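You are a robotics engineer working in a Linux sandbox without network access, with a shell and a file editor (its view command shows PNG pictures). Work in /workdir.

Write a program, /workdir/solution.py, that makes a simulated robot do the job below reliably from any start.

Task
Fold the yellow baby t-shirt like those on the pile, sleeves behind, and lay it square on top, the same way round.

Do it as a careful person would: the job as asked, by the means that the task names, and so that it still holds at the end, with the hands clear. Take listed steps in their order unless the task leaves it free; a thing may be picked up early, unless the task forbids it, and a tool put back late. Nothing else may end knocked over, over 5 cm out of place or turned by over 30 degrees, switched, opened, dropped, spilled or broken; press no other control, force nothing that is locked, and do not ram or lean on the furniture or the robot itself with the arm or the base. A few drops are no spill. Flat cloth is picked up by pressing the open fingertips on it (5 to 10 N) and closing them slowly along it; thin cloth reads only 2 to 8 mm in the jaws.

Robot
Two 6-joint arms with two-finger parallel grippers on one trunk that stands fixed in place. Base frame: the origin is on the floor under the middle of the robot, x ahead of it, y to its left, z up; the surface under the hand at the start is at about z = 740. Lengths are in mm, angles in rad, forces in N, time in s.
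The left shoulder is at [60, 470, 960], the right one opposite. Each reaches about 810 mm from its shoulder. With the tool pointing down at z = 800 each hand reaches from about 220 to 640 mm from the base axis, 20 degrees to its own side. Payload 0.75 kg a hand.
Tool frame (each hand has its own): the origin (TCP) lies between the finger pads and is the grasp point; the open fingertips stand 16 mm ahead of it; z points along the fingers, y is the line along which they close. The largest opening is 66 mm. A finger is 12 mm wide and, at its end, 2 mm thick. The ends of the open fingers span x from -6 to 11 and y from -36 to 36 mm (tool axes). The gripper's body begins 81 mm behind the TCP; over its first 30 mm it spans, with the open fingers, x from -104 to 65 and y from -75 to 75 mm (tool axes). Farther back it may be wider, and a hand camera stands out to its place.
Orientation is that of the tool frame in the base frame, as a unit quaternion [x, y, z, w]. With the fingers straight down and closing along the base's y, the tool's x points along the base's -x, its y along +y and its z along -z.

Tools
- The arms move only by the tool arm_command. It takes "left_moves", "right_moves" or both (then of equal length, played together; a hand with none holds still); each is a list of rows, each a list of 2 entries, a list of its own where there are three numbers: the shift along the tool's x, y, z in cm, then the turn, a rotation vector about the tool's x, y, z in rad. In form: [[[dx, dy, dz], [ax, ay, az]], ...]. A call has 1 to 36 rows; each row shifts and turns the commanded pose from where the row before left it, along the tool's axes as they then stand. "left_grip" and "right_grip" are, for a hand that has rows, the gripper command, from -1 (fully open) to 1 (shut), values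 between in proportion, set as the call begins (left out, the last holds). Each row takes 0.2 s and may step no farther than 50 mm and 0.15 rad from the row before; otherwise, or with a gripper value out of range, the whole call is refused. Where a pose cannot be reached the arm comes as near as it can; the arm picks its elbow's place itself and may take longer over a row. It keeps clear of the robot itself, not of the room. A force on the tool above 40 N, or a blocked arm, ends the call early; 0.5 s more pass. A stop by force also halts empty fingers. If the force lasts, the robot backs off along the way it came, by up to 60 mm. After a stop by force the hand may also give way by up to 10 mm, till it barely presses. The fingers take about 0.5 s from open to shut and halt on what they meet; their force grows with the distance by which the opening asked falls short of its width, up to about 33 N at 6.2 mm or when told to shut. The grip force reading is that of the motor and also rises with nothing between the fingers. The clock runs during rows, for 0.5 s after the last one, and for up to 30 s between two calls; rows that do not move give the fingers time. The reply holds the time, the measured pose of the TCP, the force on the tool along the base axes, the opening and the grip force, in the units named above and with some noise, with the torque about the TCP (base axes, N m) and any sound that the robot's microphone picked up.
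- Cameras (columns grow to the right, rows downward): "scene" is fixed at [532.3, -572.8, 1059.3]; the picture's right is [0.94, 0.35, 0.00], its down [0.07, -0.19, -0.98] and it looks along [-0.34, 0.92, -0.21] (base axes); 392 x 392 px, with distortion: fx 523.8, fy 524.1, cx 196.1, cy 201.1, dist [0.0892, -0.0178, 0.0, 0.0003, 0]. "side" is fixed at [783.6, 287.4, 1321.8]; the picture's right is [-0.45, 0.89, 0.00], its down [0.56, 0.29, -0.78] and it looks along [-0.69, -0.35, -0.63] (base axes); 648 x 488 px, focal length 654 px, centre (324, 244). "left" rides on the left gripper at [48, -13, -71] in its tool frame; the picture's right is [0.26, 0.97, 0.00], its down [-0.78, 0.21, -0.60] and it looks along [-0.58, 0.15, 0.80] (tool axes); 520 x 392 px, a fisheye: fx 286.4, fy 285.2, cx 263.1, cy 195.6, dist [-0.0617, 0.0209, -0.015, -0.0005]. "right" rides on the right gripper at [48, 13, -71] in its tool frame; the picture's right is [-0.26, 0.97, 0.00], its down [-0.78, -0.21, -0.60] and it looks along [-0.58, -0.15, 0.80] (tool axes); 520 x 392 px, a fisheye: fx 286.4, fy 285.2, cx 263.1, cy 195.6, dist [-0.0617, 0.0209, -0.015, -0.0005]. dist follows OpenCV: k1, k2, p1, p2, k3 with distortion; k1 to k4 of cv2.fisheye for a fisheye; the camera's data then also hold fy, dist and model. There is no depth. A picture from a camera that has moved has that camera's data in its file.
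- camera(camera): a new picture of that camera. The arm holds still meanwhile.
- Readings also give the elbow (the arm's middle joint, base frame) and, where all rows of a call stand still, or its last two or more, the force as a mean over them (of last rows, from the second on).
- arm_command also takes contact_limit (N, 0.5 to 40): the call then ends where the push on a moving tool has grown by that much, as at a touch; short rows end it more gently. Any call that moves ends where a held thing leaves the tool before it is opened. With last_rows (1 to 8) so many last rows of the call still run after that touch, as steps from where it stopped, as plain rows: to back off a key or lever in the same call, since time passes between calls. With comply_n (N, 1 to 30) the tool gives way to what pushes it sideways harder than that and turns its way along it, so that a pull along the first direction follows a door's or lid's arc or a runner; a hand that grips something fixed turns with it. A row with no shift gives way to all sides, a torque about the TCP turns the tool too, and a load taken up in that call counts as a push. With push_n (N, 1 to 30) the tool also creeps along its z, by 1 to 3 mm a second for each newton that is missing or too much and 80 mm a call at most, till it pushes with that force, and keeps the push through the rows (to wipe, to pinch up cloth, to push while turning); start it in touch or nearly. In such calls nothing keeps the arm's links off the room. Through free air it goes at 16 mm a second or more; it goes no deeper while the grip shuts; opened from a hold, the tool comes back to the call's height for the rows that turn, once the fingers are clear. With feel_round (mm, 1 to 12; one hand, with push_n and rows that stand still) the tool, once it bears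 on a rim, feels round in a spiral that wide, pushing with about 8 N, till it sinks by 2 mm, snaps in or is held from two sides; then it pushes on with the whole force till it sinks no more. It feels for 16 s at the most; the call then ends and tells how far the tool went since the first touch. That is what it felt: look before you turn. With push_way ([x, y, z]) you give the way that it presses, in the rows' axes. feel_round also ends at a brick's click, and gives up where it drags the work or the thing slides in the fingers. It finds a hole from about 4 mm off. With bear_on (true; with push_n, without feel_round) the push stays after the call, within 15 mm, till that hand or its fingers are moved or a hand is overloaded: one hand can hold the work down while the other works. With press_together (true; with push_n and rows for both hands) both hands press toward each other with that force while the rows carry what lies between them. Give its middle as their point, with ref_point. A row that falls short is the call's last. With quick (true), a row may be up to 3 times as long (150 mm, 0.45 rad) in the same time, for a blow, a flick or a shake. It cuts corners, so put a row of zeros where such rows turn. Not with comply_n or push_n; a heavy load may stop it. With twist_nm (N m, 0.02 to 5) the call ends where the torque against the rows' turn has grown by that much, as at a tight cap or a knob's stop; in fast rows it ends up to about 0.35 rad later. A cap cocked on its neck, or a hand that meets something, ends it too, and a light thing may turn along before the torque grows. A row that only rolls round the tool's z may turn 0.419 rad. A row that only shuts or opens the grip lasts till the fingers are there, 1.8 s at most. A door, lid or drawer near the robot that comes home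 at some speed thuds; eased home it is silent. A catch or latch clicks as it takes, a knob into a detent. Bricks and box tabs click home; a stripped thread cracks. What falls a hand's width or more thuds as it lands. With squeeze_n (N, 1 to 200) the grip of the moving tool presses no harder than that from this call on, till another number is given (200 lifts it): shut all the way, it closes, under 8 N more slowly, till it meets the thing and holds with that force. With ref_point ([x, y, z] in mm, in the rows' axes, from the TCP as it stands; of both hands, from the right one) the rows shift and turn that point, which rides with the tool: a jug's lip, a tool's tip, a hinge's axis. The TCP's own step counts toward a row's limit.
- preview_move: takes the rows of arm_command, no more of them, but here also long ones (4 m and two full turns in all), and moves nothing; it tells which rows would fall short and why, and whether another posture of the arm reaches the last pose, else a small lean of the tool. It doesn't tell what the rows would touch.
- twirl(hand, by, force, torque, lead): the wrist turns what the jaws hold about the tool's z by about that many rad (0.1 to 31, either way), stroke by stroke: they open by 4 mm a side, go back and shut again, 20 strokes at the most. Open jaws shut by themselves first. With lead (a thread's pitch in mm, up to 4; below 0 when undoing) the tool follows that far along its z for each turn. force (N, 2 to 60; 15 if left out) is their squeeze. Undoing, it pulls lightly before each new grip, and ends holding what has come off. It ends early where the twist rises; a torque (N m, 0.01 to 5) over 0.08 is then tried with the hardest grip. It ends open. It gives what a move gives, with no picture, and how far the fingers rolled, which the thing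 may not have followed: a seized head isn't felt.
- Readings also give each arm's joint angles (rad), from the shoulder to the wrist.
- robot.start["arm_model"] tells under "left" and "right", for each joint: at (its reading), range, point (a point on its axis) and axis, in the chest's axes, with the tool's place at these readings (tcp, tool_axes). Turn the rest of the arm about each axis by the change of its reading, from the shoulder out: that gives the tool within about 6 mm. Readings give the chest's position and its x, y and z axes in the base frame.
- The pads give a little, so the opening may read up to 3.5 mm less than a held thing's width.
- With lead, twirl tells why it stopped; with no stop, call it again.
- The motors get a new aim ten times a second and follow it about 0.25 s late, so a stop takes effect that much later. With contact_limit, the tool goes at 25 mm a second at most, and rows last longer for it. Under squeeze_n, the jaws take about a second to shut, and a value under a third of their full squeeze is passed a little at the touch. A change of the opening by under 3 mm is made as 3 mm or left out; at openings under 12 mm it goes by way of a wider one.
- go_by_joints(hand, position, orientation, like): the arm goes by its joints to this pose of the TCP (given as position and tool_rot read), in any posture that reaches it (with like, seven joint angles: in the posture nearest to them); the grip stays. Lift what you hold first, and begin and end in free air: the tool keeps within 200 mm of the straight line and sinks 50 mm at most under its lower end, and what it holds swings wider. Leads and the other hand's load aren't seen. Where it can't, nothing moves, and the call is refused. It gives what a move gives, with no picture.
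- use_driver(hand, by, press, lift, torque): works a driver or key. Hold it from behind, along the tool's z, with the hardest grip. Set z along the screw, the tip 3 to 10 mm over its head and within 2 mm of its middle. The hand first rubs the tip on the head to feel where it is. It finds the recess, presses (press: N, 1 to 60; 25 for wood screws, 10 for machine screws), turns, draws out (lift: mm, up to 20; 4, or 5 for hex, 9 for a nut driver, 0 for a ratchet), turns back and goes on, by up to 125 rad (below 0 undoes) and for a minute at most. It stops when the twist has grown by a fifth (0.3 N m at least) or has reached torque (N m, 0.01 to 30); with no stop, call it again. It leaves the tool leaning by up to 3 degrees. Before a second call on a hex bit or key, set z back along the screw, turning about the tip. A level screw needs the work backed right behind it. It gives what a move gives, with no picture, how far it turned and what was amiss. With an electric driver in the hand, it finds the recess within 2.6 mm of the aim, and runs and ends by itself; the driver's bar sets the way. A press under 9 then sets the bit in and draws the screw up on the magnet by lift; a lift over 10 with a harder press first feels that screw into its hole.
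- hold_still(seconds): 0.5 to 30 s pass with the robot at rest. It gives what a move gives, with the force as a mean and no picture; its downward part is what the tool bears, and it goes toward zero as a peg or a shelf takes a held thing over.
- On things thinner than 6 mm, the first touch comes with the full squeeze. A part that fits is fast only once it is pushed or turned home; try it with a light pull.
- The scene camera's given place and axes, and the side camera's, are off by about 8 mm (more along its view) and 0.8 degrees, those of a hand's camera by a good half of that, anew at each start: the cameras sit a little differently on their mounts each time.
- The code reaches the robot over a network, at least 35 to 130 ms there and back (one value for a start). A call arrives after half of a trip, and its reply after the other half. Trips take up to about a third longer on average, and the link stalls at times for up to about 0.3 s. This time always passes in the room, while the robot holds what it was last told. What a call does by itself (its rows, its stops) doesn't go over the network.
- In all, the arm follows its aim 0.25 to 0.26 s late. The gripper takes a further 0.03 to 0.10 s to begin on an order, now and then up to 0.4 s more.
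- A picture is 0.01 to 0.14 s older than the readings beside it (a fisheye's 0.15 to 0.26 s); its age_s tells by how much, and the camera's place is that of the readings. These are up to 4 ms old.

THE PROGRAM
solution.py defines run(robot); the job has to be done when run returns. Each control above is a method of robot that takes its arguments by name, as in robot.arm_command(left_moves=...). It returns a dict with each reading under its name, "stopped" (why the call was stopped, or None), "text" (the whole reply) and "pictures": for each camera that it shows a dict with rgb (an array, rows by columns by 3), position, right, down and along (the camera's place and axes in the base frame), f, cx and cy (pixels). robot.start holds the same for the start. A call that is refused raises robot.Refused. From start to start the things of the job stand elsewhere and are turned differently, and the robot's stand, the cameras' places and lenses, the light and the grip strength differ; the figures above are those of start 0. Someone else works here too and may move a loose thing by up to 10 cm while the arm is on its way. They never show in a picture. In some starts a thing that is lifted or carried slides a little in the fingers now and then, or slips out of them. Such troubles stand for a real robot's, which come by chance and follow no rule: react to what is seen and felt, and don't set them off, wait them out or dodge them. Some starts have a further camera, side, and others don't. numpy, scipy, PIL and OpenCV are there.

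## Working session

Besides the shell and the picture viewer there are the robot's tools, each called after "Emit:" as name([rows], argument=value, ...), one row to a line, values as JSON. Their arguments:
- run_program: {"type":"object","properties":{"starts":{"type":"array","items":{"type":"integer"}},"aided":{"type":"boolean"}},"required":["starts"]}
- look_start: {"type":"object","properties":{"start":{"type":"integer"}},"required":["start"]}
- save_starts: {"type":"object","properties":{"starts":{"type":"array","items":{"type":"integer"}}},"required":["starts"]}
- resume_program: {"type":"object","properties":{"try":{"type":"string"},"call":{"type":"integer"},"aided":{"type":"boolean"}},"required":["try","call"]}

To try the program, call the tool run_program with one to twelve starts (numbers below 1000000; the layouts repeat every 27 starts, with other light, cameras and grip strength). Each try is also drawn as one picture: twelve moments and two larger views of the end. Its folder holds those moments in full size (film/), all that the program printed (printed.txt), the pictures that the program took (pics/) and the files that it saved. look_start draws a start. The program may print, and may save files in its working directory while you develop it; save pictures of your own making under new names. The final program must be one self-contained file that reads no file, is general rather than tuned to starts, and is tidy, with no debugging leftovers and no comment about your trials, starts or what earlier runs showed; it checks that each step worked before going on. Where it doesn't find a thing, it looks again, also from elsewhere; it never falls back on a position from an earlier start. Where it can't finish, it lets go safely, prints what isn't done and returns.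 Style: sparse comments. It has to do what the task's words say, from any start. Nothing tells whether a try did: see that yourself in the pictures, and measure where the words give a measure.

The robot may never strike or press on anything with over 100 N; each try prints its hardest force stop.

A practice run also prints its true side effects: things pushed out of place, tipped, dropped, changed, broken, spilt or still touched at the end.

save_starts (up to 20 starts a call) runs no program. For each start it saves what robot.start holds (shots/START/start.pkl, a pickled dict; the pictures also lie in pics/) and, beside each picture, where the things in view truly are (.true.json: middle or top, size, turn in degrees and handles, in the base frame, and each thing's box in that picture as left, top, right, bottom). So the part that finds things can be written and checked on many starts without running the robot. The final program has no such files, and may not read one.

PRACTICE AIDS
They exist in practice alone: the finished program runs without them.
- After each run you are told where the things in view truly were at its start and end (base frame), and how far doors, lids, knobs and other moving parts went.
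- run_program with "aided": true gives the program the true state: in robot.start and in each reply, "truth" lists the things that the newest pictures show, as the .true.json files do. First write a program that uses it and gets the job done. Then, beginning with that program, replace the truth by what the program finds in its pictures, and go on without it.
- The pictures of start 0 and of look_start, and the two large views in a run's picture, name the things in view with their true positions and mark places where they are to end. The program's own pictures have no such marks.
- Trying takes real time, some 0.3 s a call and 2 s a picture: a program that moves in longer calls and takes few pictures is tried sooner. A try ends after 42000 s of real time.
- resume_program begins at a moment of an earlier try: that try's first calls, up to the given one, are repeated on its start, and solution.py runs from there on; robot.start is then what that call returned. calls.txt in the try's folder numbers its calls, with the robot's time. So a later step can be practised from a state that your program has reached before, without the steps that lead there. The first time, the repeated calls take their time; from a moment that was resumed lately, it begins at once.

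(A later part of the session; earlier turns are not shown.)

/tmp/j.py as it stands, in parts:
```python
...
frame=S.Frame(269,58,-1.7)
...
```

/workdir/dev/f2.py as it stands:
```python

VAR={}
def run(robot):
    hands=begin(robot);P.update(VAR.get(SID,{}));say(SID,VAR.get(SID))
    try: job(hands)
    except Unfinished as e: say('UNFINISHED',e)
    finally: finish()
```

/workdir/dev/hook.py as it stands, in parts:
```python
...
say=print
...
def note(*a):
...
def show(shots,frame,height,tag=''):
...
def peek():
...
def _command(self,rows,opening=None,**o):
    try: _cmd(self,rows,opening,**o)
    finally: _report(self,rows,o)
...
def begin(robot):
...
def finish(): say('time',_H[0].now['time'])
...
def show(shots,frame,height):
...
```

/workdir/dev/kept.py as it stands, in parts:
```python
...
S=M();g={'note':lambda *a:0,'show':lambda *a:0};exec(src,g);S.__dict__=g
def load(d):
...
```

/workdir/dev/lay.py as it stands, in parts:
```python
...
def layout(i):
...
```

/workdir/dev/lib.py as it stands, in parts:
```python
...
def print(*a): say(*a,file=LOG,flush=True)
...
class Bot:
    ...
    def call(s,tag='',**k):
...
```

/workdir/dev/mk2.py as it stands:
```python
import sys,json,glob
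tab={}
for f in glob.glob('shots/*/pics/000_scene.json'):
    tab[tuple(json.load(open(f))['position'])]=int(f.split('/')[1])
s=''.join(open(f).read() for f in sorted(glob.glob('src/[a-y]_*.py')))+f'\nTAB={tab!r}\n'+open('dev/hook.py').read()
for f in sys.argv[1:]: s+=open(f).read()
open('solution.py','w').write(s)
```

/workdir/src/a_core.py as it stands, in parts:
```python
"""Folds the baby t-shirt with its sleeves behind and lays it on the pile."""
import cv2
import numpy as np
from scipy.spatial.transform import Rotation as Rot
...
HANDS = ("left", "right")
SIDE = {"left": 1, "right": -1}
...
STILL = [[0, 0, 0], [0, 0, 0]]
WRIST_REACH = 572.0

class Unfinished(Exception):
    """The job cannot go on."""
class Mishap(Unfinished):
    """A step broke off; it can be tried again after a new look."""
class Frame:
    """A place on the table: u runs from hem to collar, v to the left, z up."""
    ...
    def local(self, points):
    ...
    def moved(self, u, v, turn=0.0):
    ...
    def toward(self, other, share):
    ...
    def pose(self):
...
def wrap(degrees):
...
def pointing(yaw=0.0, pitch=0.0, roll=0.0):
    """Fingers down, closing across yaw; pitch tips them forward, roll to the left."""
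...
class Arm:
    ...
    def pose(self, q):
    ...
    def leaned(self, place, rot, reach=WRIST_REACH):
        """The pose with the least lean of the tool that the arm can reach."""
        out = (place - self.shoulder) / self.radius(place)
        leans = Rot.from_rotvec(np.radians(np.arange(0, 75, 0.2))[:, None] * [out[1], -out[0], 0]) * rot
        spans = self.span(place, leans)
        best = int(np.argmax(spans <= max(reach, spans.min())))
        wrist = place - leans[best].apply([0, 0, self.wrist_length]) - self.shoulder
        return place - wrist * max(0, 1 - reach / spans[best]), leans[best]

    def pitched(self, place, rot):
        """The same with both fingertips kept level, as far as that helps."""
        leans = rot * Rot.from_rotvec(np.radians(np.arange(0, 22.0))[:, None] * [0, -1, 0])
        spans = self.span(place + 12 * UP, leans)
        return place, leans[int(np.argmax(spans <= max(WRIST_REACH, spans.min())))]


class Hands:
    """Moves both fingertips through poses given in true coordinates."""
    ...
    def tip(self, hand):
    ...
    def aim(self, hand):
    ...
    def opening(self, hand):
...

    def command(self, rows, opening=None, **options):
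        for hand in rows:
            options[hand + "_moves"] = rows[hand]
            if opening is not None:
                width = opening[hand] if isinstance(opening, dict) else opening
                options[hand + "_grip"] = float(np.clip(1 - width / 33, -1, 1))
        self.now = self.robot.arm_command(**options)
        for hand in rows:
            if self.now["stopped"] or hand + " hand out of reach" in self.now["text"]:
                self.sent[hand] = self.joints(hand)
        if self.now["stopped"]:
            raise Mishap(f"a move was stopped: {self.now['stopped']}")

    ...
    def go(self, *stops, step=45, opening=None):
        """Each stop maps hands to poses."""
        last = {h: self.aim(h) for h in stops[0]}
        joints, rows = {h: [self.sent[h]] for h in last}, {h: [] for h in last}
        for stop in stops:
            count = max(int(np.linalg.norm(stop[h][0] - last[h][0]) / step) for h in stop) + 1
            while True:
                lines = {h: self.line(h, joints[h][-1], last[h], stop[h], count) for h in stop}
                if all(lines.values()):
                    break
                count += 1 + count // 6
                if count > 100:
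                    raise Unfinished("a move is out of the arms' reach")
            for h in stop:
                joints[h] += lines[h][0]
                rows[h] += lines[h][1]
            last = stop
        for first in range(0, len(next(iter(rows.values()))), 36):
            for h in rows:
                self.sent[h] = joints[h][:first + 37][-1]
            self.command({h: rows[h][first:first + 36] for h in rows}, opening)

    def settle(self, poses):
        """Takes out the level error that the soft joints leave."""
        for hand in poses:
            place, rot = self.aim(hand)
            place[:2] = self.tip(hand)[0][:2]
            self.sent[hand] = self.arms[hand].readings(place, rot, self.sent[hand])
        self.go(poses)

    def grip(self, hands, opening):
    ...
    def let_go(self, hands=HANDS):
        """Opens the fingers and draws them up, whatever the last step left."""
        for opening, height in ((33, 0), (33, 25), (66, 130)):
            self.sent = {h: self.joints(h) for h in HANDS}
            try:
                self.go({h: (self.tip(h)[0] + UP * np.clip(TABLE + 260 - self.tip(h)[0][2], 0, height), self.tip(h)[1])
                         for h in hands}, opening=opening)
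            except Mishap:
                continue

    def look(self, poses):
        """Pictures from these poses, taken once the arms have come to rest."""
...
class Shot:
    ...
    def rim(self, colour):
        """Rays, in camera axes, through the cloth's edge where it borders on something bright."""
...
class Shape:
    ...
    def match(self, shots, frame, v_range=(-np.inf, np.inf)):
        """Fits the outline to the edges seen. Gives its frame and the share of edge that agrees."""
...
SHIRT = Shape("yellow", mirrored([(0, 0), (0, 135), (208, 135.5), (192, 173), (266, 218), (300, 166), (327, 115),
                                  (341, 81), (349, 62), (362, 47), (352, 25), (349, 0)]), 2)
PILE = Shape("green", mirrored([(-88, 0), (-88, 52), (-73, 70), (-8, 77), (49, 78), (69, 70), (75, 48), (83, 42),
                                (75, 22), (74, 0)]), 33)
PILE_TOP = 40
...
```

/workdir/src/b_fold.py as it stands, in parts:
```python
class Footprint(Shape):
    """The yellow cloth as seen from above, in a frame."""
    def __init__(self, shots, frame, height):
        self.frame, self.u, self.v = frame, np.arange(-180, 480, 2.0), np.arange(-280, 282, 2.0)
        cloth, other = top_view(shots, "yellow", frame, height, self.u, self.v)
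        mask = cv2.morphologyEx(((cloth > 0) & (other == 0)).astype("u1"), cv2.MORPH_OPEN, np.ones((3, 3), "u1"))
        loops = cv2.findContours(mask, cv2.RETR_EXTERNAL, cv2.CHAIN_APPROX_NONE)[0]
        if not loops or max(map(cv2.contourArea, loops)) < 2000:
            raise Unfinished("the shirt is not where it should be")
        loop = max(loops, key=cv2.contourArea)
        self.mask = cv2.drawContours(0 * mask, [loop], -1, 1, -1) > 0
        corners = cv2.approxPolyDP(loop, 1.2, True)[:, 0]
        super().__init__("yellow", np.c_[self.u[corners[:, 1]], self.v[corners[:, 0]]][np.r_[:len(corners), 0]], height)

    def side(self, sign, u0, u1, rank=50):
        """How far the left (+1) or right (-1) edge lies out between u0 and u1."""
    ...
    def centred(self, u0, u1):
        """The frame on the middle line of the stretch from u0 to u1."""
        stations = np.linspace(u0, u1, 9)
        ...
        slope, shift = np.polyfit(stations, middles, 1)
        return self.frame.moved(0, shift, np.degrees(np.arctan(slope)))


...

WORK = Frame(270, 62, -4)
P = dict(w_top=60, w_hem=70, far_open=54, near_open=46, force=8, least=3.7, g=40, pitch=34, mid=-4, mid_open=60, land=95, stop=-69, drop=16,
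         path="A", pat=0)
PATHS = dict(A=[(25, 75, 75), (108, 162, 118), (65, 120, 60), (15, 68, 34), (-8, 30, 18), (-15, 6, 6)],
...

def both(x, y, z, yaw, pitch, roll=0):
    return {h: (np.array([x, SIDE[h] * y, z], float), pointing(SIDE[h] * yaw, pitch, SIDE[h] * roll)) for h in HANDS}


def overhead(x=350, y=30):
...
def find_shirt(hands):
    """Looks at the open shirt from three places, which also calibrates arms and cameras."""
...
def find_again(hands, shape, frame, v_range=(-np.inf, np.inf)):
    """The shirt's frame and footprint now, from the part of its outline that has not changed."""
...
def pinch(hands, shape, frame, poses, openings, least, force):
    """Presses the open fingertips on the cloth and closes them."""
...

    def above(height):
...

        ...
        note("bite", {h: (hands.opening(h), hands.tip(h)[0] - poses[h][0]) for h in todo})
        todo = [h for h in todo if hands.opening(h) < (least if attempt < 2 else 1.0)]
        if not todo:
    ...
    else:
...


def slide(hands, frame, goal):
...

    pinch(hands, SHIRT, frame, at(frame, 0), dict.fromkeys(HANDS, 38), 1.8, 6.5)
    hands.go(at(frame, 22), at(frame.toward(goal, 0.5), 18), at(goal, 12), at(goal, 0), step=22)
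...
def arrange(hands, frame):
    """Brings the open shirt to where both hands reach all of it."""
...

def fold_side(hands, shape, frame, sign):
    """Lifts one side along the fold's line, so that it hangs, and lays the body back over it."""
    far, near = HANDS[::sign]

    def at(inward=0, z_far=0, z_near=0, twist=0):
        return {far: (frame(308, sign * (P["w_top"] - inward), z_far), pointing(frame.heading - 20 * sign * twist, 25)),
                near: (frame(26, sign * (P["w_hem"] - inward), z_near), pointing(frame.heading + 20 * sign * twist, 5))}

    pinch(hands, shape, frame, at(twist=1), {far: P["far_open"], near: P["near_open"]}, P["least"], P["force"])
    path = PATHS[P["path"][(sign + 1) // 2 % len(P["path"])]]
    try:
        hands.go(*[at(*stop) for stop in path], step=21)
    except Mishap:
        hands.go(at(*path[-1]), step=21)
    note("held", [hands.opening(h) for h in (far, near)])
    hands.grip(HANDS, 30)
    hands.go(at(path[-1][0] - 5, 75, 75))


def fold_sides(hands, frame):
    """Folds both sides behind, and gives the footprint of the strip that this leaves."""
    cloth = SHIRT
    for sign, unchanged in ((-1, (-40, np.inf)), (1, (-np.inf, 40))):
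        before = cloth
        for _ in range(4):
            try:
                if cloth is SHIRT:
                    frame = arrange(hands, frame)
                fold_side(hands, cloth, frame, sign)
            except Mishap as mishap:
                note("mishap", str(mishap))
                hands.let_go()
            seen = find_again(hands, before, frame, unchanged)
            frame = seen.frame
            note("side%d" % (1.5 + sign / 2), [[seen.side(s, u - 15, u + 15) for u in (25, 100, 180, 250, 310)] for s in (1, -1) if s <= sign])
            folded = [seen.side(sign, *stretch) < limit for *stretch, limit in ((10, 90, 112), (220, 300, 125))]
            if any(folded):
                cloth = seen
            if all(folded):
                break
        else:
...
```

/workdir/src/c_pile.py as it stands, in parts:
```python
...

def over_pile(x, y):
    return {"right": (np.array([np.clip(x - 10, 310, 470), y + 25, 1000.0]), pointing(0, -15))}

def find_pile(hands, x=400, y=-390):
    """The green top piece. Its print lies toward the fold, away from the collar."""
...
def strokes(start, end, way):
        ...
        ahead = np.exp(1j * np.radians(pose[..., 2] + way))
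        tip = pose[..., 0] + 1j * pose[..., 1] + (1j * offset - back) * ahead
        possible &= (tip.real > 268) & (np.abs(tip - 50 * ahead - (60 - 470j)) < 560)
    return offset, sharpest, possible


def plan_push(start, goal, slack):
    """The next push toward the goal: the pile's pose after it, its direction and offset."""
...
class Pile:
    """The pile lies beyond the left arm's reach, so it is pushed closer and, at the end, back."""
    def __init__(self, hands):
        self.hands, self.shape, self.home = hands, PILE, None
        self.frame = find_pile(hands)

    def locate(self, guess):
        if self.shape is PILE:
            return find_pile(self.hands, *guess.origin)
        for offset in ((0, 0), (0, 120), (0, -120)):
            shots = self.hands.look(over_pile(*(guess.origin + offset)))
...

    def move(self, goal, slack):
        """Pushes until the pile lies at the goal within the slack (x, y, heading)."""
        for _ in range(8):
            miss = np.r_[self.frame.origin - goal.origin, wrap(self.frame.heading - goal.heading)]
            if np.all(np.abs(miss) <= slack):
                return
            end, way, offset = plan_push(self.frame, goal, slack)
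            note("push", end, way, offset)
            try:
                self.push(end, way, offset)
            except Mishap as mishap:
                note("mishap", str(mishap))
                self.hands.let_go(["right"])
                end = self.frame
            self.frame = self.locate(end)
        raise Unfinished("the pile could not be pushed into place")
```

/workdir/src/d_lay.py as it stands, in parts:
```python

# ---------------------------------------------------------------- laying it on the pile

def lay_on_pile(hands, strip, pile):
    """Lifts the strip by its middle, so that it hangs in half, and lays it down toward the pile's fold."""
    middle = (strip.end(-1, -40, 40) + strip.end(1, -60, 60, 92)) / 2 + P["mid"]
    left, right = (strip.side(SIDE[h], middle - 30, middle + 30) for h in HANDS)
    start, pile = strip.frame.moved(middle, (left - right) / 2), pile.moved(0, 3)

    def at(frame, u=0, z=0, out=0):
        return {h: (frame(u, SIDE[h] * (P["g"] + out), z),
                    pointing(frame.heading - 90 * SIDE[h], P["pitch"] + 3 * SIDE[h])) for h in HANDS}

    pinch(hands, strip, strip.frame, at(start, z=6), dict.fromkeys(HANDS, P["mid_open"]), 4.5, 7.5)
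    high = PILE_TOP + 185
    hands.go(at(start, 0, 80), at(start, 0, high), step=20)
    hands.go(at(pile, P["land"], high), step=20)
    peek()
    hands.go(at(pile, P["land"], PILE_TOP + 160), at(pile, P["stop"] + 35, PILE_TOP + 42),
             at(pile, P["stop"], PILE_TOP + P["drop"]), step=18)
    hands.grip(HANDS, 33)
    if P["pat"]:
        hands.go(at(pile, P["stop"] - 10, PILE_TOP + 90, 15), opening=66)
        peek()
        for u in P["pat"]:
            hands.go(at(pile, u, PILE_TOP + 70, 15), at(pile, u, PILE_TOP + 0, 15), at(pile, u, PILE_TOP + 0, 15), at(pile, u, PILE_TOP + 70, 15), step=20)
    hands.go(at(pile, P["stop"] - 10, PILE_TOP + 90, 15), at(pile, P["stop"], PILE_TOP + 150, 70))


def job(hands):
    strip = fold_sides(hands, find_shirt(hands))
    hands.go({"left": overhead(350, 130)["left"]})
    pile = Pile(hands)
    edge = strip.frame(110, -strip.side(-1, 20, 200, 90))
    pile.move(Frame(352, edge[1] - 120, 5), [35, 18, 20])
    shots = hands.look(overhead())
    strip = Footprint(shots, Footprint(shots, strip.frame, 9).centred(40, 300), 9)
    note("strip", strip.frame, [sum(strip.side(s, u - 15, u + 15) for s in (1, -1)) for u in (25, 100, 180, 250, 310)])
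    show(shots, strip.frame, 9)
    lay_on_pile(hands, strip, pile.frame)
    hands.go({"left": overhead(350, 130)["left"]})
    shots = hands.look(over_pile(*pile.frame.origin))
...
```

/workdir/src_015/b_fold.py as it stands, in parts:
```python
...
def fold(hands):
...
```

View /workdir/dev/v.png

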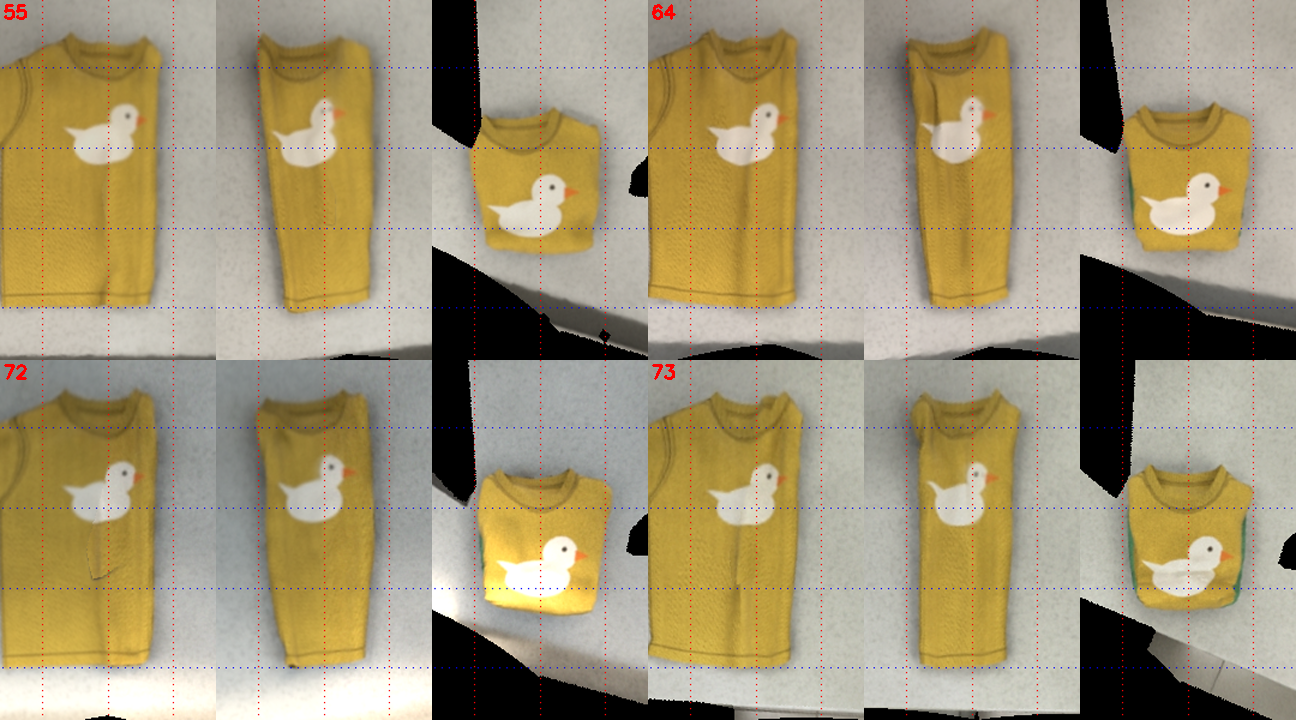

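```bash
cd /workdir && cp -r src src_021 && python3 - <<'E'
import re
def sub(f,a,b):
    s=open(f).read();assert s.count(a)==1,(f,a,s.count(a));open(f,'w').write(s.replace(a,b))
A='src/a_core.py';B='src/b_fold.py';C='src/c_pile.py'
sub(A,'import cv2\n','import re\n\nimport cv2\n')
sub(A,'WRIST_REACH = 572.0','WRIST_REACH = 590.0\nPRESSING_REACH = 572.0')
sub(A,'np.arange(0, 75, 0.2)','np.arange(0, 46, 0.2)')
sub(A,'spans <= max(WRIST_REACH, spans.min())','spans <= max(PRESSING_REACH, spans.min())')
sub(A,'''    def command(self, rows, opening=None, **options):
''','''    def command(self, rows, opening=None, **options):
        """Gives, for each hand that fell short, the row at which that ended the call."""
''')
sub(A,'''        for hand in rows:
            if self.now["stopped"] or hand + " hand out of reach" in self.now["text"]:
                self.sent[hand] = self.joints(hand)
        if self.now["stopped"]:
            raise Mishap(f"a move was stopped: {self.now['stopped']}")
''','''        short = {h: int(row) for h, row in re.findall(r"(left|right) hand out of reach\\D*(\\d+)", self.now["text"])}
        self.sent.update({h: self.joints(h) for h in rows if h in short or self.now["stopped"]})
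        if self.now["stopped"]:
            raise Mishap(f"a move was stopped: {self.now['stopped']}")
        return short
''')
sub(A,'''        """Each stop maps hands to poses."""
        last = {h: self.aim(h) for h in stops[0]}
        joints, rows = {h: [self.sent[h]] for h in last}, {h: [] for h in last}
''','''        """Each stop maps hands to poses. One on the way that proves out of reach is left out."""
        last = {h: self.aim(h) for h in stops[0]}
        joints, rows, begins = {h: [self.sent[h]] for h in last}, {h: [] for h in last}, [0]
''')
sub(A,'''            last = stop
        for first in range(0, len(next(iter(rows.values()))), 36):
            for h in rows:
                self.sent[h] = joints[h][:first + 37][-1]
            self.command({h: rows[h][first:first + 36] for h in rows}, opening)
''','''            last = stop
            begins.append(begins[-1] + count)
        for first in range(0, begins[-1], 36):
            short = self.command({h: rows[h][first:first + 36] for h in rows}, opening)
            done = min(begins[-1], first + min(short.values(), default=36))
            self.sent.update({h: joints[h][done] for h in rows if h not in short})
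            if short:
                rest = [stop for stop, begin in zip(stops, begins) if begin >= done]
                if rest:
                    self.go(*rest, step=step)
                elif any(np.linalg.norm(self.aim(h)[0] - last[h][0]) > 30 for h in last):
                    raise Mishap("a hand fell short of its aim")
                return
''')

sub(C,'''        tip = pose[..., 0] + 1j * pose[..., 1] + (1j * offset - back) * ahead
        possible &= (tip.real > 268) & (np.abs(tip - 50 * ahead - (60 - 470j)) < 560)
''','''        tip = pose[..., 0] + 1j * pose[..., 1] + (1j * offset - back) * ahead
        out = tip - RIGHT_SHOULDER
        possible &= (tip.real > 268) & (np.abs(out - 81 * ahead) > 185) & (np.abs(out - 35 * ahead) < 585)
''')
sub(C,'''def over_pile(x, y):''','''RIGHT_SHOULDER = 60 - 470j


def over_pile(x, y):''')
E
python3 /tmp/j.py
cat > dev/t2.py <<'E'
import sys,os;sys.path.insert(0,'/workdir/dev');os.chdir('/workdir')
from lay import layout
from kept import *
L=[layout(i)[3][0] for i in range(27)]
rng=np.random.default_rng(0)
class Sim(S.Pile):
    def __init__(s,f): s.frame=f;s.log=[];s.hands=None
    def push(s,e,w,o): s.log.append('%d'%w);s.d=np.linalg.norm(e.origin-s.frame.origin)
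    def locate(s,e): k=0.5+s.d/400;return e.moved(*rng.normal(0,6*k,2),rng.normal(0,4*k))
import collections
for i,p in enumerate(L):
    home=S.Frame(*p['centre'][:2],p['yaw']+90);c=collections.Counter();worst=0
    for r in range(int(sys.argv[1])):
        s=Sim(home)
        try:
            s.move(S.Frame(352,-135+rng.normal(0,12),5),[35,18,20]);s.log.append('|');s.move(home,[22,22,13])
        except S.Unfinished as x: s.log.append('FAIL')
        c[' '.join(s.log)]+=1;worst=max(worst,np.linalg.norm(s.frame.origin-home.origin))
    print(i,home.pose().round(),round(worst),dict(c.most_common()))
E
time python3 dev/t2.py 8
```

```text
0 85 [575. -11. 825.] [ 0.8   1.06  0.66 -0.28  0.97  0.67] 590 590 31.0 690
0 0 [575. -11. 740.] [ 0.8   1.19  0.67 -0.31  0.83  0.71] 590 589 30.0 690
25 70 [576.  14. 810.] [ 0.87  1.11  0.66 -0.54  0.86  1.27] 590 590 40.0 707
60 104 [577.  49. 844.] [ 0.91  1.09  0.66 -0.66  0.74  1.44] 589 589 49.0 733
95 138 [578.  84. 878.] [ 0.95  1.09  0.66 -0.89  0.59  1.72] 590 589 60.0 758
108 105 [578.  96. 845.] [ 0.96  1.18  0.66 -1.13  0.5   2.01] 590 589 64.0 767
112 162 [576.  97. 902.] [ 0.96  1.08  0.65 -0.98  0.56  1.84] 590 590 64.0 766
112 115 [576.  98. 855.] [ 0.96  1.16  0.66 -1.1   0.51  1.98] 590 589 64.0 767
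70 70 [577.  59. 810.] [ 0.92  1.16  0.67 -0.76  0.65  1.57] 590 589 51.0 740
25 40 [576.  14. 780.] [ 0.87  1.16  0.66 -0.56  0.81  1.31] 590 589 40.0 707
-15 10 [575. -26. 750.] [ 0.83  1.18  0.67 -0.47  0.93  1.16] 590 589 31.0 680
305.8314078050193 299.92060616103055 215.74999158216266
0 [ 339. -351.   36.] 16 {'90 | -90': 8}
1 [ 438. -334.   -5.] 14 {'90 | -90': 8}
2 [ 337. -366.   29.] 18 {'90 | -90': 8}
3 [ 326. -397.   10.] 10 {'90 | -90': 7, '90 -90 | -90': 1}
4 [ 477. -348.   18.] 21 {'90 | -90': 7, '90 | -90 0': 1}
5 [ 443. -514.   24.] 19 {'90 | -90': 7, '90 180 -90 | -90': 1}
6 [ 422. -416.   -4.] 14 {'90 | -90': 8}
7 [ 324. -273.  -24.] 12 {'90 | -90': 8}
8 [ 449. -419.  -16.] 20 {'90 | -90': 7, '90 | -90 0': 1}
9 [ 401. -439.  -32.] 12 {'90 | -90': 8}
10 [ 438. -453.   11.] 14 {'90 | -90': 8}
11 [ 405. -369.   -7.] 13 {'90 | -90': 8}
12 [ 463. -338.   -2.] 17 {'90 | -90': 8}
13 [ 467. -398.  -10.] 20 {'90 | -90': 7, '90 | -90 90': 1}
14 [ 456. -505.  -29.] 19 {'90 | -90': 8}
15 [ 381. -260.  -19.] 9 {'90 | -90': 8}
16 [ 421. -414.  -21.] 19 {'90 | -90': 7, '90 | -90 -90 90': 1}
17 [ 390. -401.   39.] 17 {'90 | -90': 8}
18 [ 462. -306.   24.] 18 {'90 | -90': 8}
19 [ 460. -364.  -19.] 16 {'90 | -90': 7, '90 -90 | -90': 1}
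20 [ 518. -491.    3.] 19 {'90 | -90': 8}
21 [ 386. -266.   41.] 10 {'90 | -90': 8}
22 [ 322. -308.   15.] 15 {'90 | -90': 8}
23 [ 417. -300.   18.] 13 {'90 | -90': 8}
24 [ 344. -444.   -6.] 17 {'90 | -90': 8}
25 [ 324. -404.  -10.] 18 {'90 | -90': 8}
26 [ 470. -391.   20.] 13 {'90 | -90': 8}
real	0m6.536s
user	0m5.792s
sys	0m0.948s
```

```bash
cd /workdir && cat > /tmp/h.py <<'E'
import sys;sys.path.insert(0,'dev')
from kept import *
import re
ims=[]
for d in sorted(glob.glob('runs/021_start*')):
    K=load(d);t=[k['tag'] for k in K]
    if 'laid' not in t: continue
    i=t.index('strip');pile=K[t.index('laid')]['frame'].moved(160,0)
    out=[]
    for k in K[i:i+2]:
        sh=[s for s in k['shots'] if s.arm.shoulder[1]<0]
        for ss in (sh,k['shots']):
            f,a=S.PILE.match(ss,pile);out.append('%.2f n%d %s %.0f'%(a,sum(len(s.rim('green')) for s in ss),pile.local(f.origin).round(),f.heading-pile.heading))
    print(d[-2:],*out,sep=' | ')
    if len(ims)<2: ims.append(np.hstack([s.picture['rgb'] for s in K[i+1]['shots']]))
cv2.imwrite('dev/v.png',np.vstack(ims)[:,:,::-1])
E
python3 /tmp/h.py
```

```text
54 | 0.65 n122 [-1. -1.] 1 | 0.64 n195 [-0. -1.] 1 | 0.00 n0 [0. 0.] 0 | 0.00 n20 [0. 0.] 0
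55 | 0.64 n122 [-0. -0.] -0 | 0.63 n204 [ 1. -0.] 1 | 0.00 n0 [0. 0.] 0 | 0.50 n46 [11. 17.] -17
56 | 0.65 n132 [-0. -0.] 0 | 0.62 n201 [-0. -1.] 1 | 0.00 n0 [0. 0.] 0 | 0.41 n37 [-1. 10.] -6
58 | 0.65 n125 [1. 0.] 1 | 0.64 n212 [1. 1.] 1 | 0.00 n0 [0. 0.] 0 | 0.00 n26 [0. 0.] 0
61 | 0.64 n128 [-0. -0.] 0 | 0.62 n198 [ 0. -0.] 1 | 0.00 n0 [0. 0.] 0 | 0.47 n30 [ 2. 16.] -9
64 | 0.67 n138 [ 1. -1.] -0 | 0.65 n222 [ 1. -1.] 0 | 0.00 n0 [0. 0.] 0 | 0.58 n48 [ 2. 15.] -6
68 | 0.66 n140 [ 2. -2.] -0 | 0.66 n229 [ 2. -2.] 0 | 0.00 n0 [0. 0.] 0 | 0.17 n29 [ 1. -3.] -4
72 | 0.63 n122 [1. 0.] 0 | 0.63 n197 [1. 0.] 1 | 0.00 n0 [0. 0.] 0 | 0.33 n38 [12. 16.] -7
73 | 0.63 n125 [-0. -0.] 0 | 0.63 n205 [ 1. -0.] 0 | 0.00 n0 [0. 0.] 0 | 0.60 n23 [-5. -4.] 8
79 | 0.65 n129 [ 0. -0.] 0 | 0.61 n196 [ 1. -1.] 1 | 0.00 n0 [0. 0.] 0 | 0.52 n36 [ 8. 16.] -16
80 | 0.67 n147 [ 0. -0.] 0 | 0.65 n228 [ 0. -0.] 0 | 0.00 n0 [0. 0.] 0 | 0.35 n33 [ 8. 11.] -7
```

View /workdir/dev/v.png

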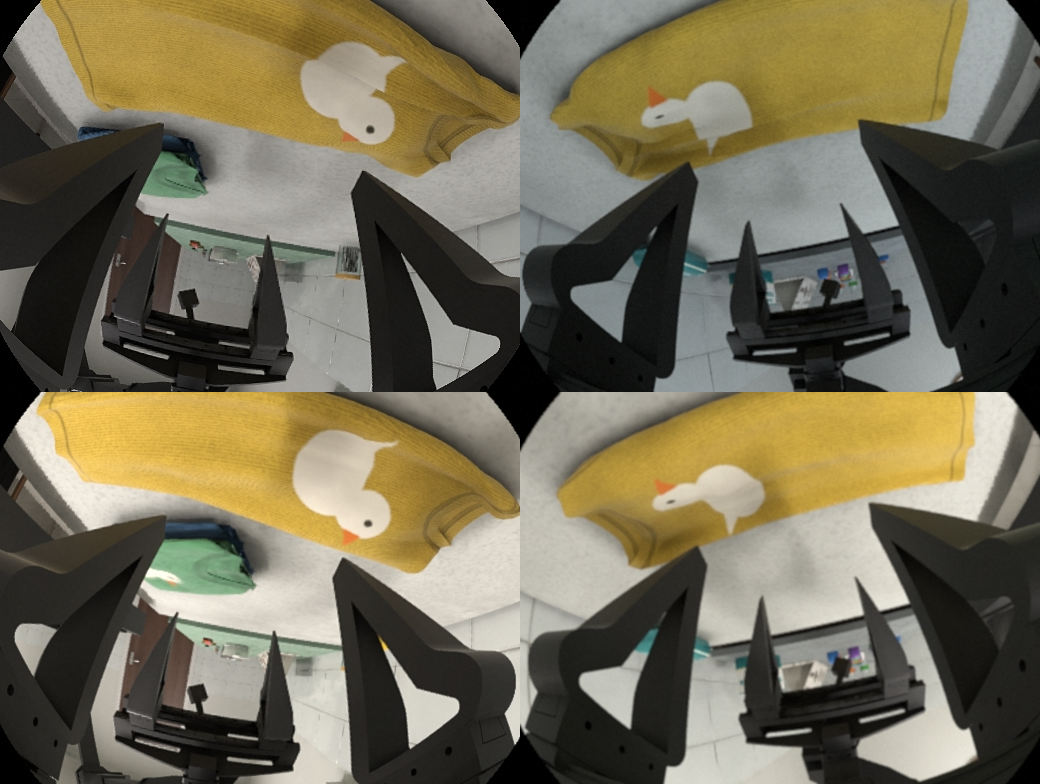

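```bash
cd /workdir && python3 - <<'E'
import re
def sub(f,a,b):
    s=open(f).read();assert s.count(a)==1,(f,a,s.count(a));open(f,'w').write(s.replace(a,b))
A='src/a_core.py';B='src/b_fold.py';C='src/c_pile.py'
sub(A,'''    def settle(self, poses):''','''    def carry(self, *stops, step=20):
        """Goes on to the last pose even after a stop, and tells whether both hands still hold cloth."""
        try:
            self.go(*stops, step=step)
        except Mishap:
            self.go(stops[-1], step=step)
        note("held", [self.opening(h) for h in HANDS])
        return all(self.opening(h) > EMPTY for h in HANDS)

    def settle(self, poses):''')
sub(A,'PRESSING_REACH = 572.0','PRESSING_REACH = 572.0\nEMPTY = 1.0')
sub(A,'''            except Mishap:
                continue
''','''            except (Unfinished, self.robot.Refused):
                continue
''')
sub(B,'''        self.frame, self.u, self.v = frame, np.arange(-180, 480, 2.0), np.arange(-280, 282, 2.0)
''','''        self.shots, self.frame = shots, frame
        self.u, self.v = np.arange(-180, 480, 2.0), np.arange(-280, 282, 2.0)
''')
sub(B,'"""The frame on the middle line of the stretch from u0 to u1."""','"""The same cloth in a frame on the middle line of the stretch from u0 to u1."""')
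sub(B,'''        return self.frame.moved(0, shift, np.degrees(np.arctan(slope)))''','''        return Footprint(self.shots, self.frame.moved(0, shift, np.degrees(np.arctan(slope))), self.height)''')
s=open(B).read()
i=s.index('P = dict(');j=s.index('\n\n\ndef both')
s=s[:i]+'''# For the right (-1) and left (+1) side: how far from the middle line it is pinched at shoulder and hem.
FOLD_LINES = {-1: (64, 78), 1: (66, 78)}
# The way of that line: inward, and the heights of its shoulder and hem ends.
FOLD_PATH = (25, 75, 75), (112, 162, 118), (112, 115, 70), (70, 72, 40), (25, 40, 26), (-15, 10, 8)'''+s[j:]
i=s.index('def fold_side(')
s=s[:i]+'''def fold_side(hands, shape, frame, sign):
    """Lifts one side along the fold's line, so that it hangs, and lays the body back over it."""
    far, near = HANDS[::sign]
    shoulder, hem = FOLD_LINES[sign]

    def at(inward=0, z_far=0, z_near=0, twist=0):
        return {far: (frame(308, sign * (shoulder - inward), z_far), pointing(frame.heading - sign * twist, 25)),
                near: (frame(26, sign * (hem - inward), z_near), pointing(frame.heading + sign * twist, 10))}

    pinch(hands, shape, frame, at(twist=20), {far: 54, near: 46}, least=3.7, force=8)
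    hands.carry(*[at(*stop) for stop in FOLD_PATH], step=21)
    hands.grip(HANDS, 30)
    hands.go(at(-20, 75, 75))


def fold_sides(hands, frame):
    """Folds both sides behind, and gives the footprint of the strip that this leaves."""
    cloth = SHIRT
    for sign, unchanged in ((-1, (-40, np.inf)), (1, (-np.inf, 40))):
        before = cloth
        for _ in range(4):
            try:
                if cloth is SHIRT:
                    frame = arrange(hands, frame)
                fold_side(hands, cloth, frame, sign)
            except Mishap:
                hands.let_go()
            seen = find_again(hands, before, frame, unchanged)
            frame = seen.frame
            note("side%d" % (1.5 + sign / 2), [[seen.side(s, u - 15, u + 15) for u in (25, 100, 180, 250, 310)] for s in (1, -1) if s <= sign])
            hem, sleeve = seen.side(sign, 10, 90), seen.side(sign, 220, 300)
            if min(hem, sleeve) < 15:
                raise Unfinished("a side of the shirt has crumpled")
            if hem < 112 or sleeve < 125:
                cloth = seen
            if hem < 112 and sleeve < 125:
                break
        else:
            raise Unfinished("a side of the shirt could not be folded behind")
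    return cloth
'''
open(B,'w').write(s)
sub(B,'(least if attempt < 2 else 1.0)','(least if attempt < 2 else EMPTY)')
sub(B,'dict.fromkeys(HANDS, 38), 1.8, 6.5)','dict.fromkeys(HANDS, 38), least=1.8, force=6.5)')
sub(C,'def find_pile(hands, x=400, y=-390):','def find_pile(hands, x, y):')
sub(C,'''        self.hands, self.shape, self.home = hands, PILE, None
        self.frame = find_pile(hands)

    def locate(self, guess):
        if self.shape is PILE:
            return find_pile(self.hands, *guess.origin)
''','''        self.hands, self.shape = hands, PILE
        self.frame = self.home = None

    def locate(self, guess):
        if self.shape is PILE:
            return find_pile(self.hands, *(guess.origin if guess else (400, -390)))
''')
s=open(C).read()
i=s.index('    def move(self')
s=s[:i]+'''    def move(self, goal, slack):
        """Pushes until the pile lies at the goal within the slack (x, y, heading)."""
        for attempt in range(8):
            miss = np.r_[self.frame.origin - goal.origin, wrap(self.frame.heading - goal.heading)]
            if np.max(np.abs(miss) / slack) <= (1 if attempt < 3 else 1.4):
                return
            end, way, offset = plan_push(self.frame, goal, slack)
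            note("push", end, way, offset)
            try:
                self.push(end, way, offset)
            except Mishap:
                self.hands.let_go(["right"])
                end = Frame(*self.hands.tip("right")[0][:2], self.frame.heading).toward(self.frame, 0.5)
            self.frame = self.locate(end)
        raise Unfinished("the pile could not be pushed into place")

    def put_back(self):
        if self.home:
            make_room(self.hands)
            self.move(self.home, [22, 22, 13])
'''
open(C,'w').write(s)
sub(C,'''def over_pile(x, y):''','''def make_room(hands):
    hands.go({"left": overhead(350, 130)["left"]})


def over_pile(x, y):''')
open('src/d_lay.py','w').write('''

# ---------------------------------------------------------------- laying it on the pile

def lay_on_pile(hands, strip, pile):
    """Lifts the strip by its middle, so that it hangs in half, and lays it down toward the pile's fold."""
    middle = (strip.end(-1, -40, 40) + strip.end(1, -60, 60, 92)) / 2 - 4
    left, right = (strip.side(SIDE[h], middle - 30, middle + 30) for h in HANDS)
    start, pile = strip.frame.moved(middle, (left - right) / 2), pile.moved(0, 3)

    def at(frame, u, z, v=GRASP):
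        return {h: (frame(u, SIDE[h] * v, z), pointing(frame.heading - 90 * SIDE[h], 34 + 3 * SIDE[h])) for h in HANDS}

    def over(u, z, v=GRASP):
        return at(pile, u, PILE_TOP + z, v)

    pinch(hands, strip, strip.frame, at(start, 0, 6), dict.fromkeys(HANDS, 60), least=4.5, force=7.5)
    lifted = at(start, 0, PILE_TOP + 185)
    if not (hands.carry(at(start, 0, 80), lifted) and hands.carry(over(95, 185))):
        hands.carry(lifted, at(start, 0, 20))
        raise Mishap("the shirt slipped from the fingers")
    try:
        hands.carry(over(95, 160), over(-34, 42), over(-69, 16), step=18)
        hands.grip(HANDS, 33)
        hands.go(over(-79, 90, GRASP + 15))
        peek()
        for u in (-45, 30):
            hands.go(*[over(u, z, 55) for z in (70, 0, 0, 70)], step=20, opening=66)
        hands.go(over(-40, 150, 110))
    except Mishap:
        hands.let_go()


def misfit(cloth):
    """By how much the edges or the size of the laid shirt differ from those of the pile."""
    half = np.ptp(PILE.outline, axis=0)[:, None] / 2
    edges = [[s * cloth.end(s, -55, 55, 80) for s in (1, -1)], [cloth.side(s, -65, 55, 70) for s in (1, -1)]] - half
    note("laid", cloth.end(-1, -55, 55, 80), cloth.end(1, -60, 60, 85), [[cloth.side(s, u - 12, u + 12) for u in (-65, -30, 10, 50)] for s in (1, -1)])
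    show(cloth.shots, cloth.frame.moved(-160, 0), PILE_TOP + 14)
    return max(np.abs(edges).max(), np.abs(edges.sum(1)).max())


def fold_and_stack(hands, pile):
    strip = fold_sides(hands, find_shirt(hands))
    for _ in range(3):
        try:
            make_room(hands)
            pile.frame = pile.locate(pile.frame)
            edge = strip.frame(110, -strip.side(-1, 20, 200, 90))
            pile.move(Frame(352, edge[1] - 120, 5), [35, 18, 20])
            strip = find_again(hands, strip, strip.frame).centred(40, 300)
            note("strip", strip.frame, [sum(strip.side(s, u - 15, u + 15) for s in (1, -1)) for u in (25, 100, 180, 250, 310)])
            show(strip.shots, strip.frame, 9)
            lay_on_pile(hands, strip, pile.frame)
            break
        except Mishap:
            hands.let_go()
            strip = find_again(hands, strip, strip.frame)
    else:
        raise Unfinished("the folded shirt could not be picked up")
    make_room(hands)
    pile.shape = Footprint(hands.look(over_pile(*pile.frame.origin)), pile.frame, PILE_TOP + 14)
    error = misfit(pile.shape)
    if error > 25:
        raise Unfinished(f"it is {error:.0f} mm off the pile's outline")
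    print(f"The shirt lies folded on the pile, within {error:.0f} mm of its edges and size.")


def run(robot):
    hands = Hands(robot)
    pile = Pile(hands)
    for step, undone in ((lambda: fold_and_stack(hands, pile), "The shirt is not folded neatly on the pile"),
                         (pile.put_back, "The pile is not back in its place")):
        try:
            step()
        except (Unfinished, robot.Refused) as trouble:
            hands.let_go()
            print(f"{undone}: {trouble}.")
''')
sub(B,'WORK = Frame(270, 62, -4)\n','WORK = Frame(270, 62, -4)\nGRASP = 40\n')
open('dev/f2.py','w').write('''
VAR={}
_run=run;_init=Hands.__init__
def _i(self,robot): _init(self,robot);_H[0]=self
Hands.__init__=_i
def _m(self,*a): note('mishap',*a)
Mishap.__init__=_m
def run(robot):
    begin(robot);globals().update(VAR.get(SID,{}));say(SID,VAR.get(SID))
    try: _run(robot)
    finally: finish()
''')
open('dev/v6.py','w').write('''
def _L(a,b,c,d,**k): return dict(FOLD_LINES={-1:(a,b),1:(c,d)},**k)
VAR={81:_L(64,78,66,78),82:_L(64,78,66,78),83:_L(64,78,66,78),
84:_L(66,82,70,82),85:_L(66,82,70,82),86:_L(66,82,70,82,GRASP=45),
87:_L(62,76,68,82),88:_L(62,76,68,82),89:_L(62,76,68,82,GRASP=45),
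90:_L(68,86,72,86),95:_L(68,86,72,86,GRASP=45),94:_L(68,86,72,86,GRASP=45)}
''')
E
python3 dev/mk2.py dev/f2.py dev/v6.py && for s in 13 14 21; do python3 dev/mock.py $s 2>&1 | tail -9; done
```

```text
    shots = [shot for view in views for shot in hands.look(view)]
                                                ~~~~~~~~~~^^^^^^
  File "/workdir/solution.py", line 271, in look
    self.go(poses, poses, poses, opening=66)
    ~~~~~~~^^^^^^^^^^^^^^^^^^^^^^^^^^^^^^^^^
  File "/workdir/solution.py", line 214, in go
    done = min(begins[-1], first + min(short.values(), default=36))
                                       ^^^^^^^^^^^^
AttributeError: 'NoneType' object has no attribute 'values'
    shots = [shot for view in views for shot in hands.look(view)]
                                                ~~~~~~~~~~^^^^^^
  File "/workdir/solution.py", line 271, in look
    self.go(poses, poses, poses, opening=66)
    ~~~~~~~^^^^^^^^^^^^^^^^^^^^^^^^^^^^^^^^^
  File "/workdir/solution.py", line 214, in go
    done = min(begins[-1], first + min(short.values(), default=36))
                                       ^^^^^^^^^^^^
AttributeError: 'NoneType' object has no attribute 'values'
    shots = [shot for view in views for shot in hands.look(view)]
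                                                ~~~~~~~~~~^^^^^^
  File "/workdir/solution.py", line 271, in look
    self.go(poses, poses, poses, opening=66)
    ~~~~~~~^^^^^^^^^^^^^^^^^^^^^^^^^^^^^^^^^
  File "/workdir/solution.py", line 214, in go
    done = min(begins[-1], first + min(short.values(), default=36))
                                       ^^^^^^^^^^^^
AttributeError: 'NoneType' object has no attribute 'values'
```

Emit:
save_starts(starts=[81,82,83,84,85,86,87,88,89,90,94,95])

```text
shots/81: start.pkl, pics/000_scene.true.json, pics/000_right.true.json, pics/000_left.true.json, pics/000_side.true.json
shots/82: start.pkl, pics/000_scene.true.json, pics/000_right.true.json, pics/000_left.true.json, pics/000_side.true.json
shots/83: start.pkl, pics/000_scene.true.json, pics/000_right.true.json, pics/000_left.true.json, pics/000_side.true.json
shots/84: start.pkl, pics/000_scene.true.json, pics/000_right.true.json, pics/000_left.true.json, pics/000_side.true.json
shots/85: start.pkl, pics/000_scene.true.json, pics/000_right.true.json, pics/000_left.true.json, pics/000_side.true.json
shots/86: start.pkl, pics/000_scene.true.json, pics/000_right.true.json, pics/000_left.true.json, pics/000_side.true.json
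shots/87: start.pkl, pics/000_scene.true.json, pics/000_right.true.json, pics/000_left.true.json, pics/000_side.true.json
shots/88: start.pkl, pics/000_scene.true.json, pics/000_right.true.json, pics/000_left.true.json, pics/000_side.true.json
shots/89: start.pkl, pics/000_scene.true.json, pics/000_right.true.json, pics/000_left.true.json, pics/000_side.true.json
shots/90: start.pkl, pics/000_scene.true.json, pics/000_right.true.json, pics/000_left.true.json, pics/000_side.true.json
shots/94: start.pkl, pics/000_scene.true.json, pics/000_right.true.json, pics/000_left.true.json, pics/000_side.true.json
shots/95: start.pkl, pics/000_scene.true.json, pics/000_right.true.json, pics/000_left.true.json, pics/000_side.true.json
```

```bash
cd /workdir && sed -i 's/    try: _cmd(self,rows,opening,\*\*o)/    try: return _cmd(self,rows,opening,**o)/' dev/hook.py && python3 dev/mk2.py dev/f2.py dev/v6.py && for s in 81 82 84 95 21; do python3 dev/mock.py $s 2>&1 | tail -9; done
```

```text
81 {'FOLD_LINES': {-1: (64, 78), 1: (66, 78)}}
push <339 -351 36.0> <332 -151 1.0> 90 13
strip <267 49 -4.0> [142 142 146 146 146]
laid -93 85 [[79 79 79 79] [79 79 79 79]]
The shirt lies folded on the pile, within 8 mm of its edges and size.
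push <332 -151 1.1> <339 -351 36.0> -90 -13
time 131.20000000000002
worst 0.05619258505288326
82 {'FOLD_LINES': {-1: (64, 78), 1: (66, 78)}}
push <437 -333 -5.0> <367 -146 9.0> 90 -5
strip <266 49 -4.0> [142 142 146 146 146]
laid -93 85 [[79 79 79 79] [79 79 79 79]]
The shirt lies folded on the pile, within 8 mm of its edges and size.
push <366 -145 9.0> <432 -333 -5.0> -90 5
time 132.4
worst 0.06926079766897689
84 {'FOLD_LINES': {-1: (66, 82), 1: (70, 82)}}
push <326 -396 10.1> <352 -151 5.0> 90 2
strip <266 50 -3.9> [142 142 146 146 146]
laid -93 85 [[79 79 79 79] [79 79 79 79]]
The shirt lies folded on the pile, within 8 mm of its edges and size.
push <351 -150 5.1> <326 -396 10.1> -90 -1
time 131.2
worst 0.059126957978939305
95 {'FOLD_LINES': {-1: (68, 86), 1: (72, 86)}, 'GRASP': 45}
push <456 -503 -29.0> <352 -150 5.0> 90 -7
strip <266 50 -3.9> [142 142 146 146 142]
laid -93 85 [[79 79 79 79] [79 79 79 79]]
The shirt lies folded on the pile, within 8 mm of its edges and size.
push <351 -148 5.0> <456 -503 -29.0> -90 7
time 137.20000000000002
worst 0.053021323495737356
21 None
push <386 -266 41.1> <352 -152 5.0> 90 22
strip <268 47 -3.6> [142 142 146 146 146]
laid -93 85 [[79 79 79 79] [79 79 79 79]]
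The shirt lies folded on the pile, within 8 mm of its edges and size.
push <352 -153 5.1> <391 -266 41.1> -90 -22
time 129.60000000000002
worst 0.05346046447936891
```

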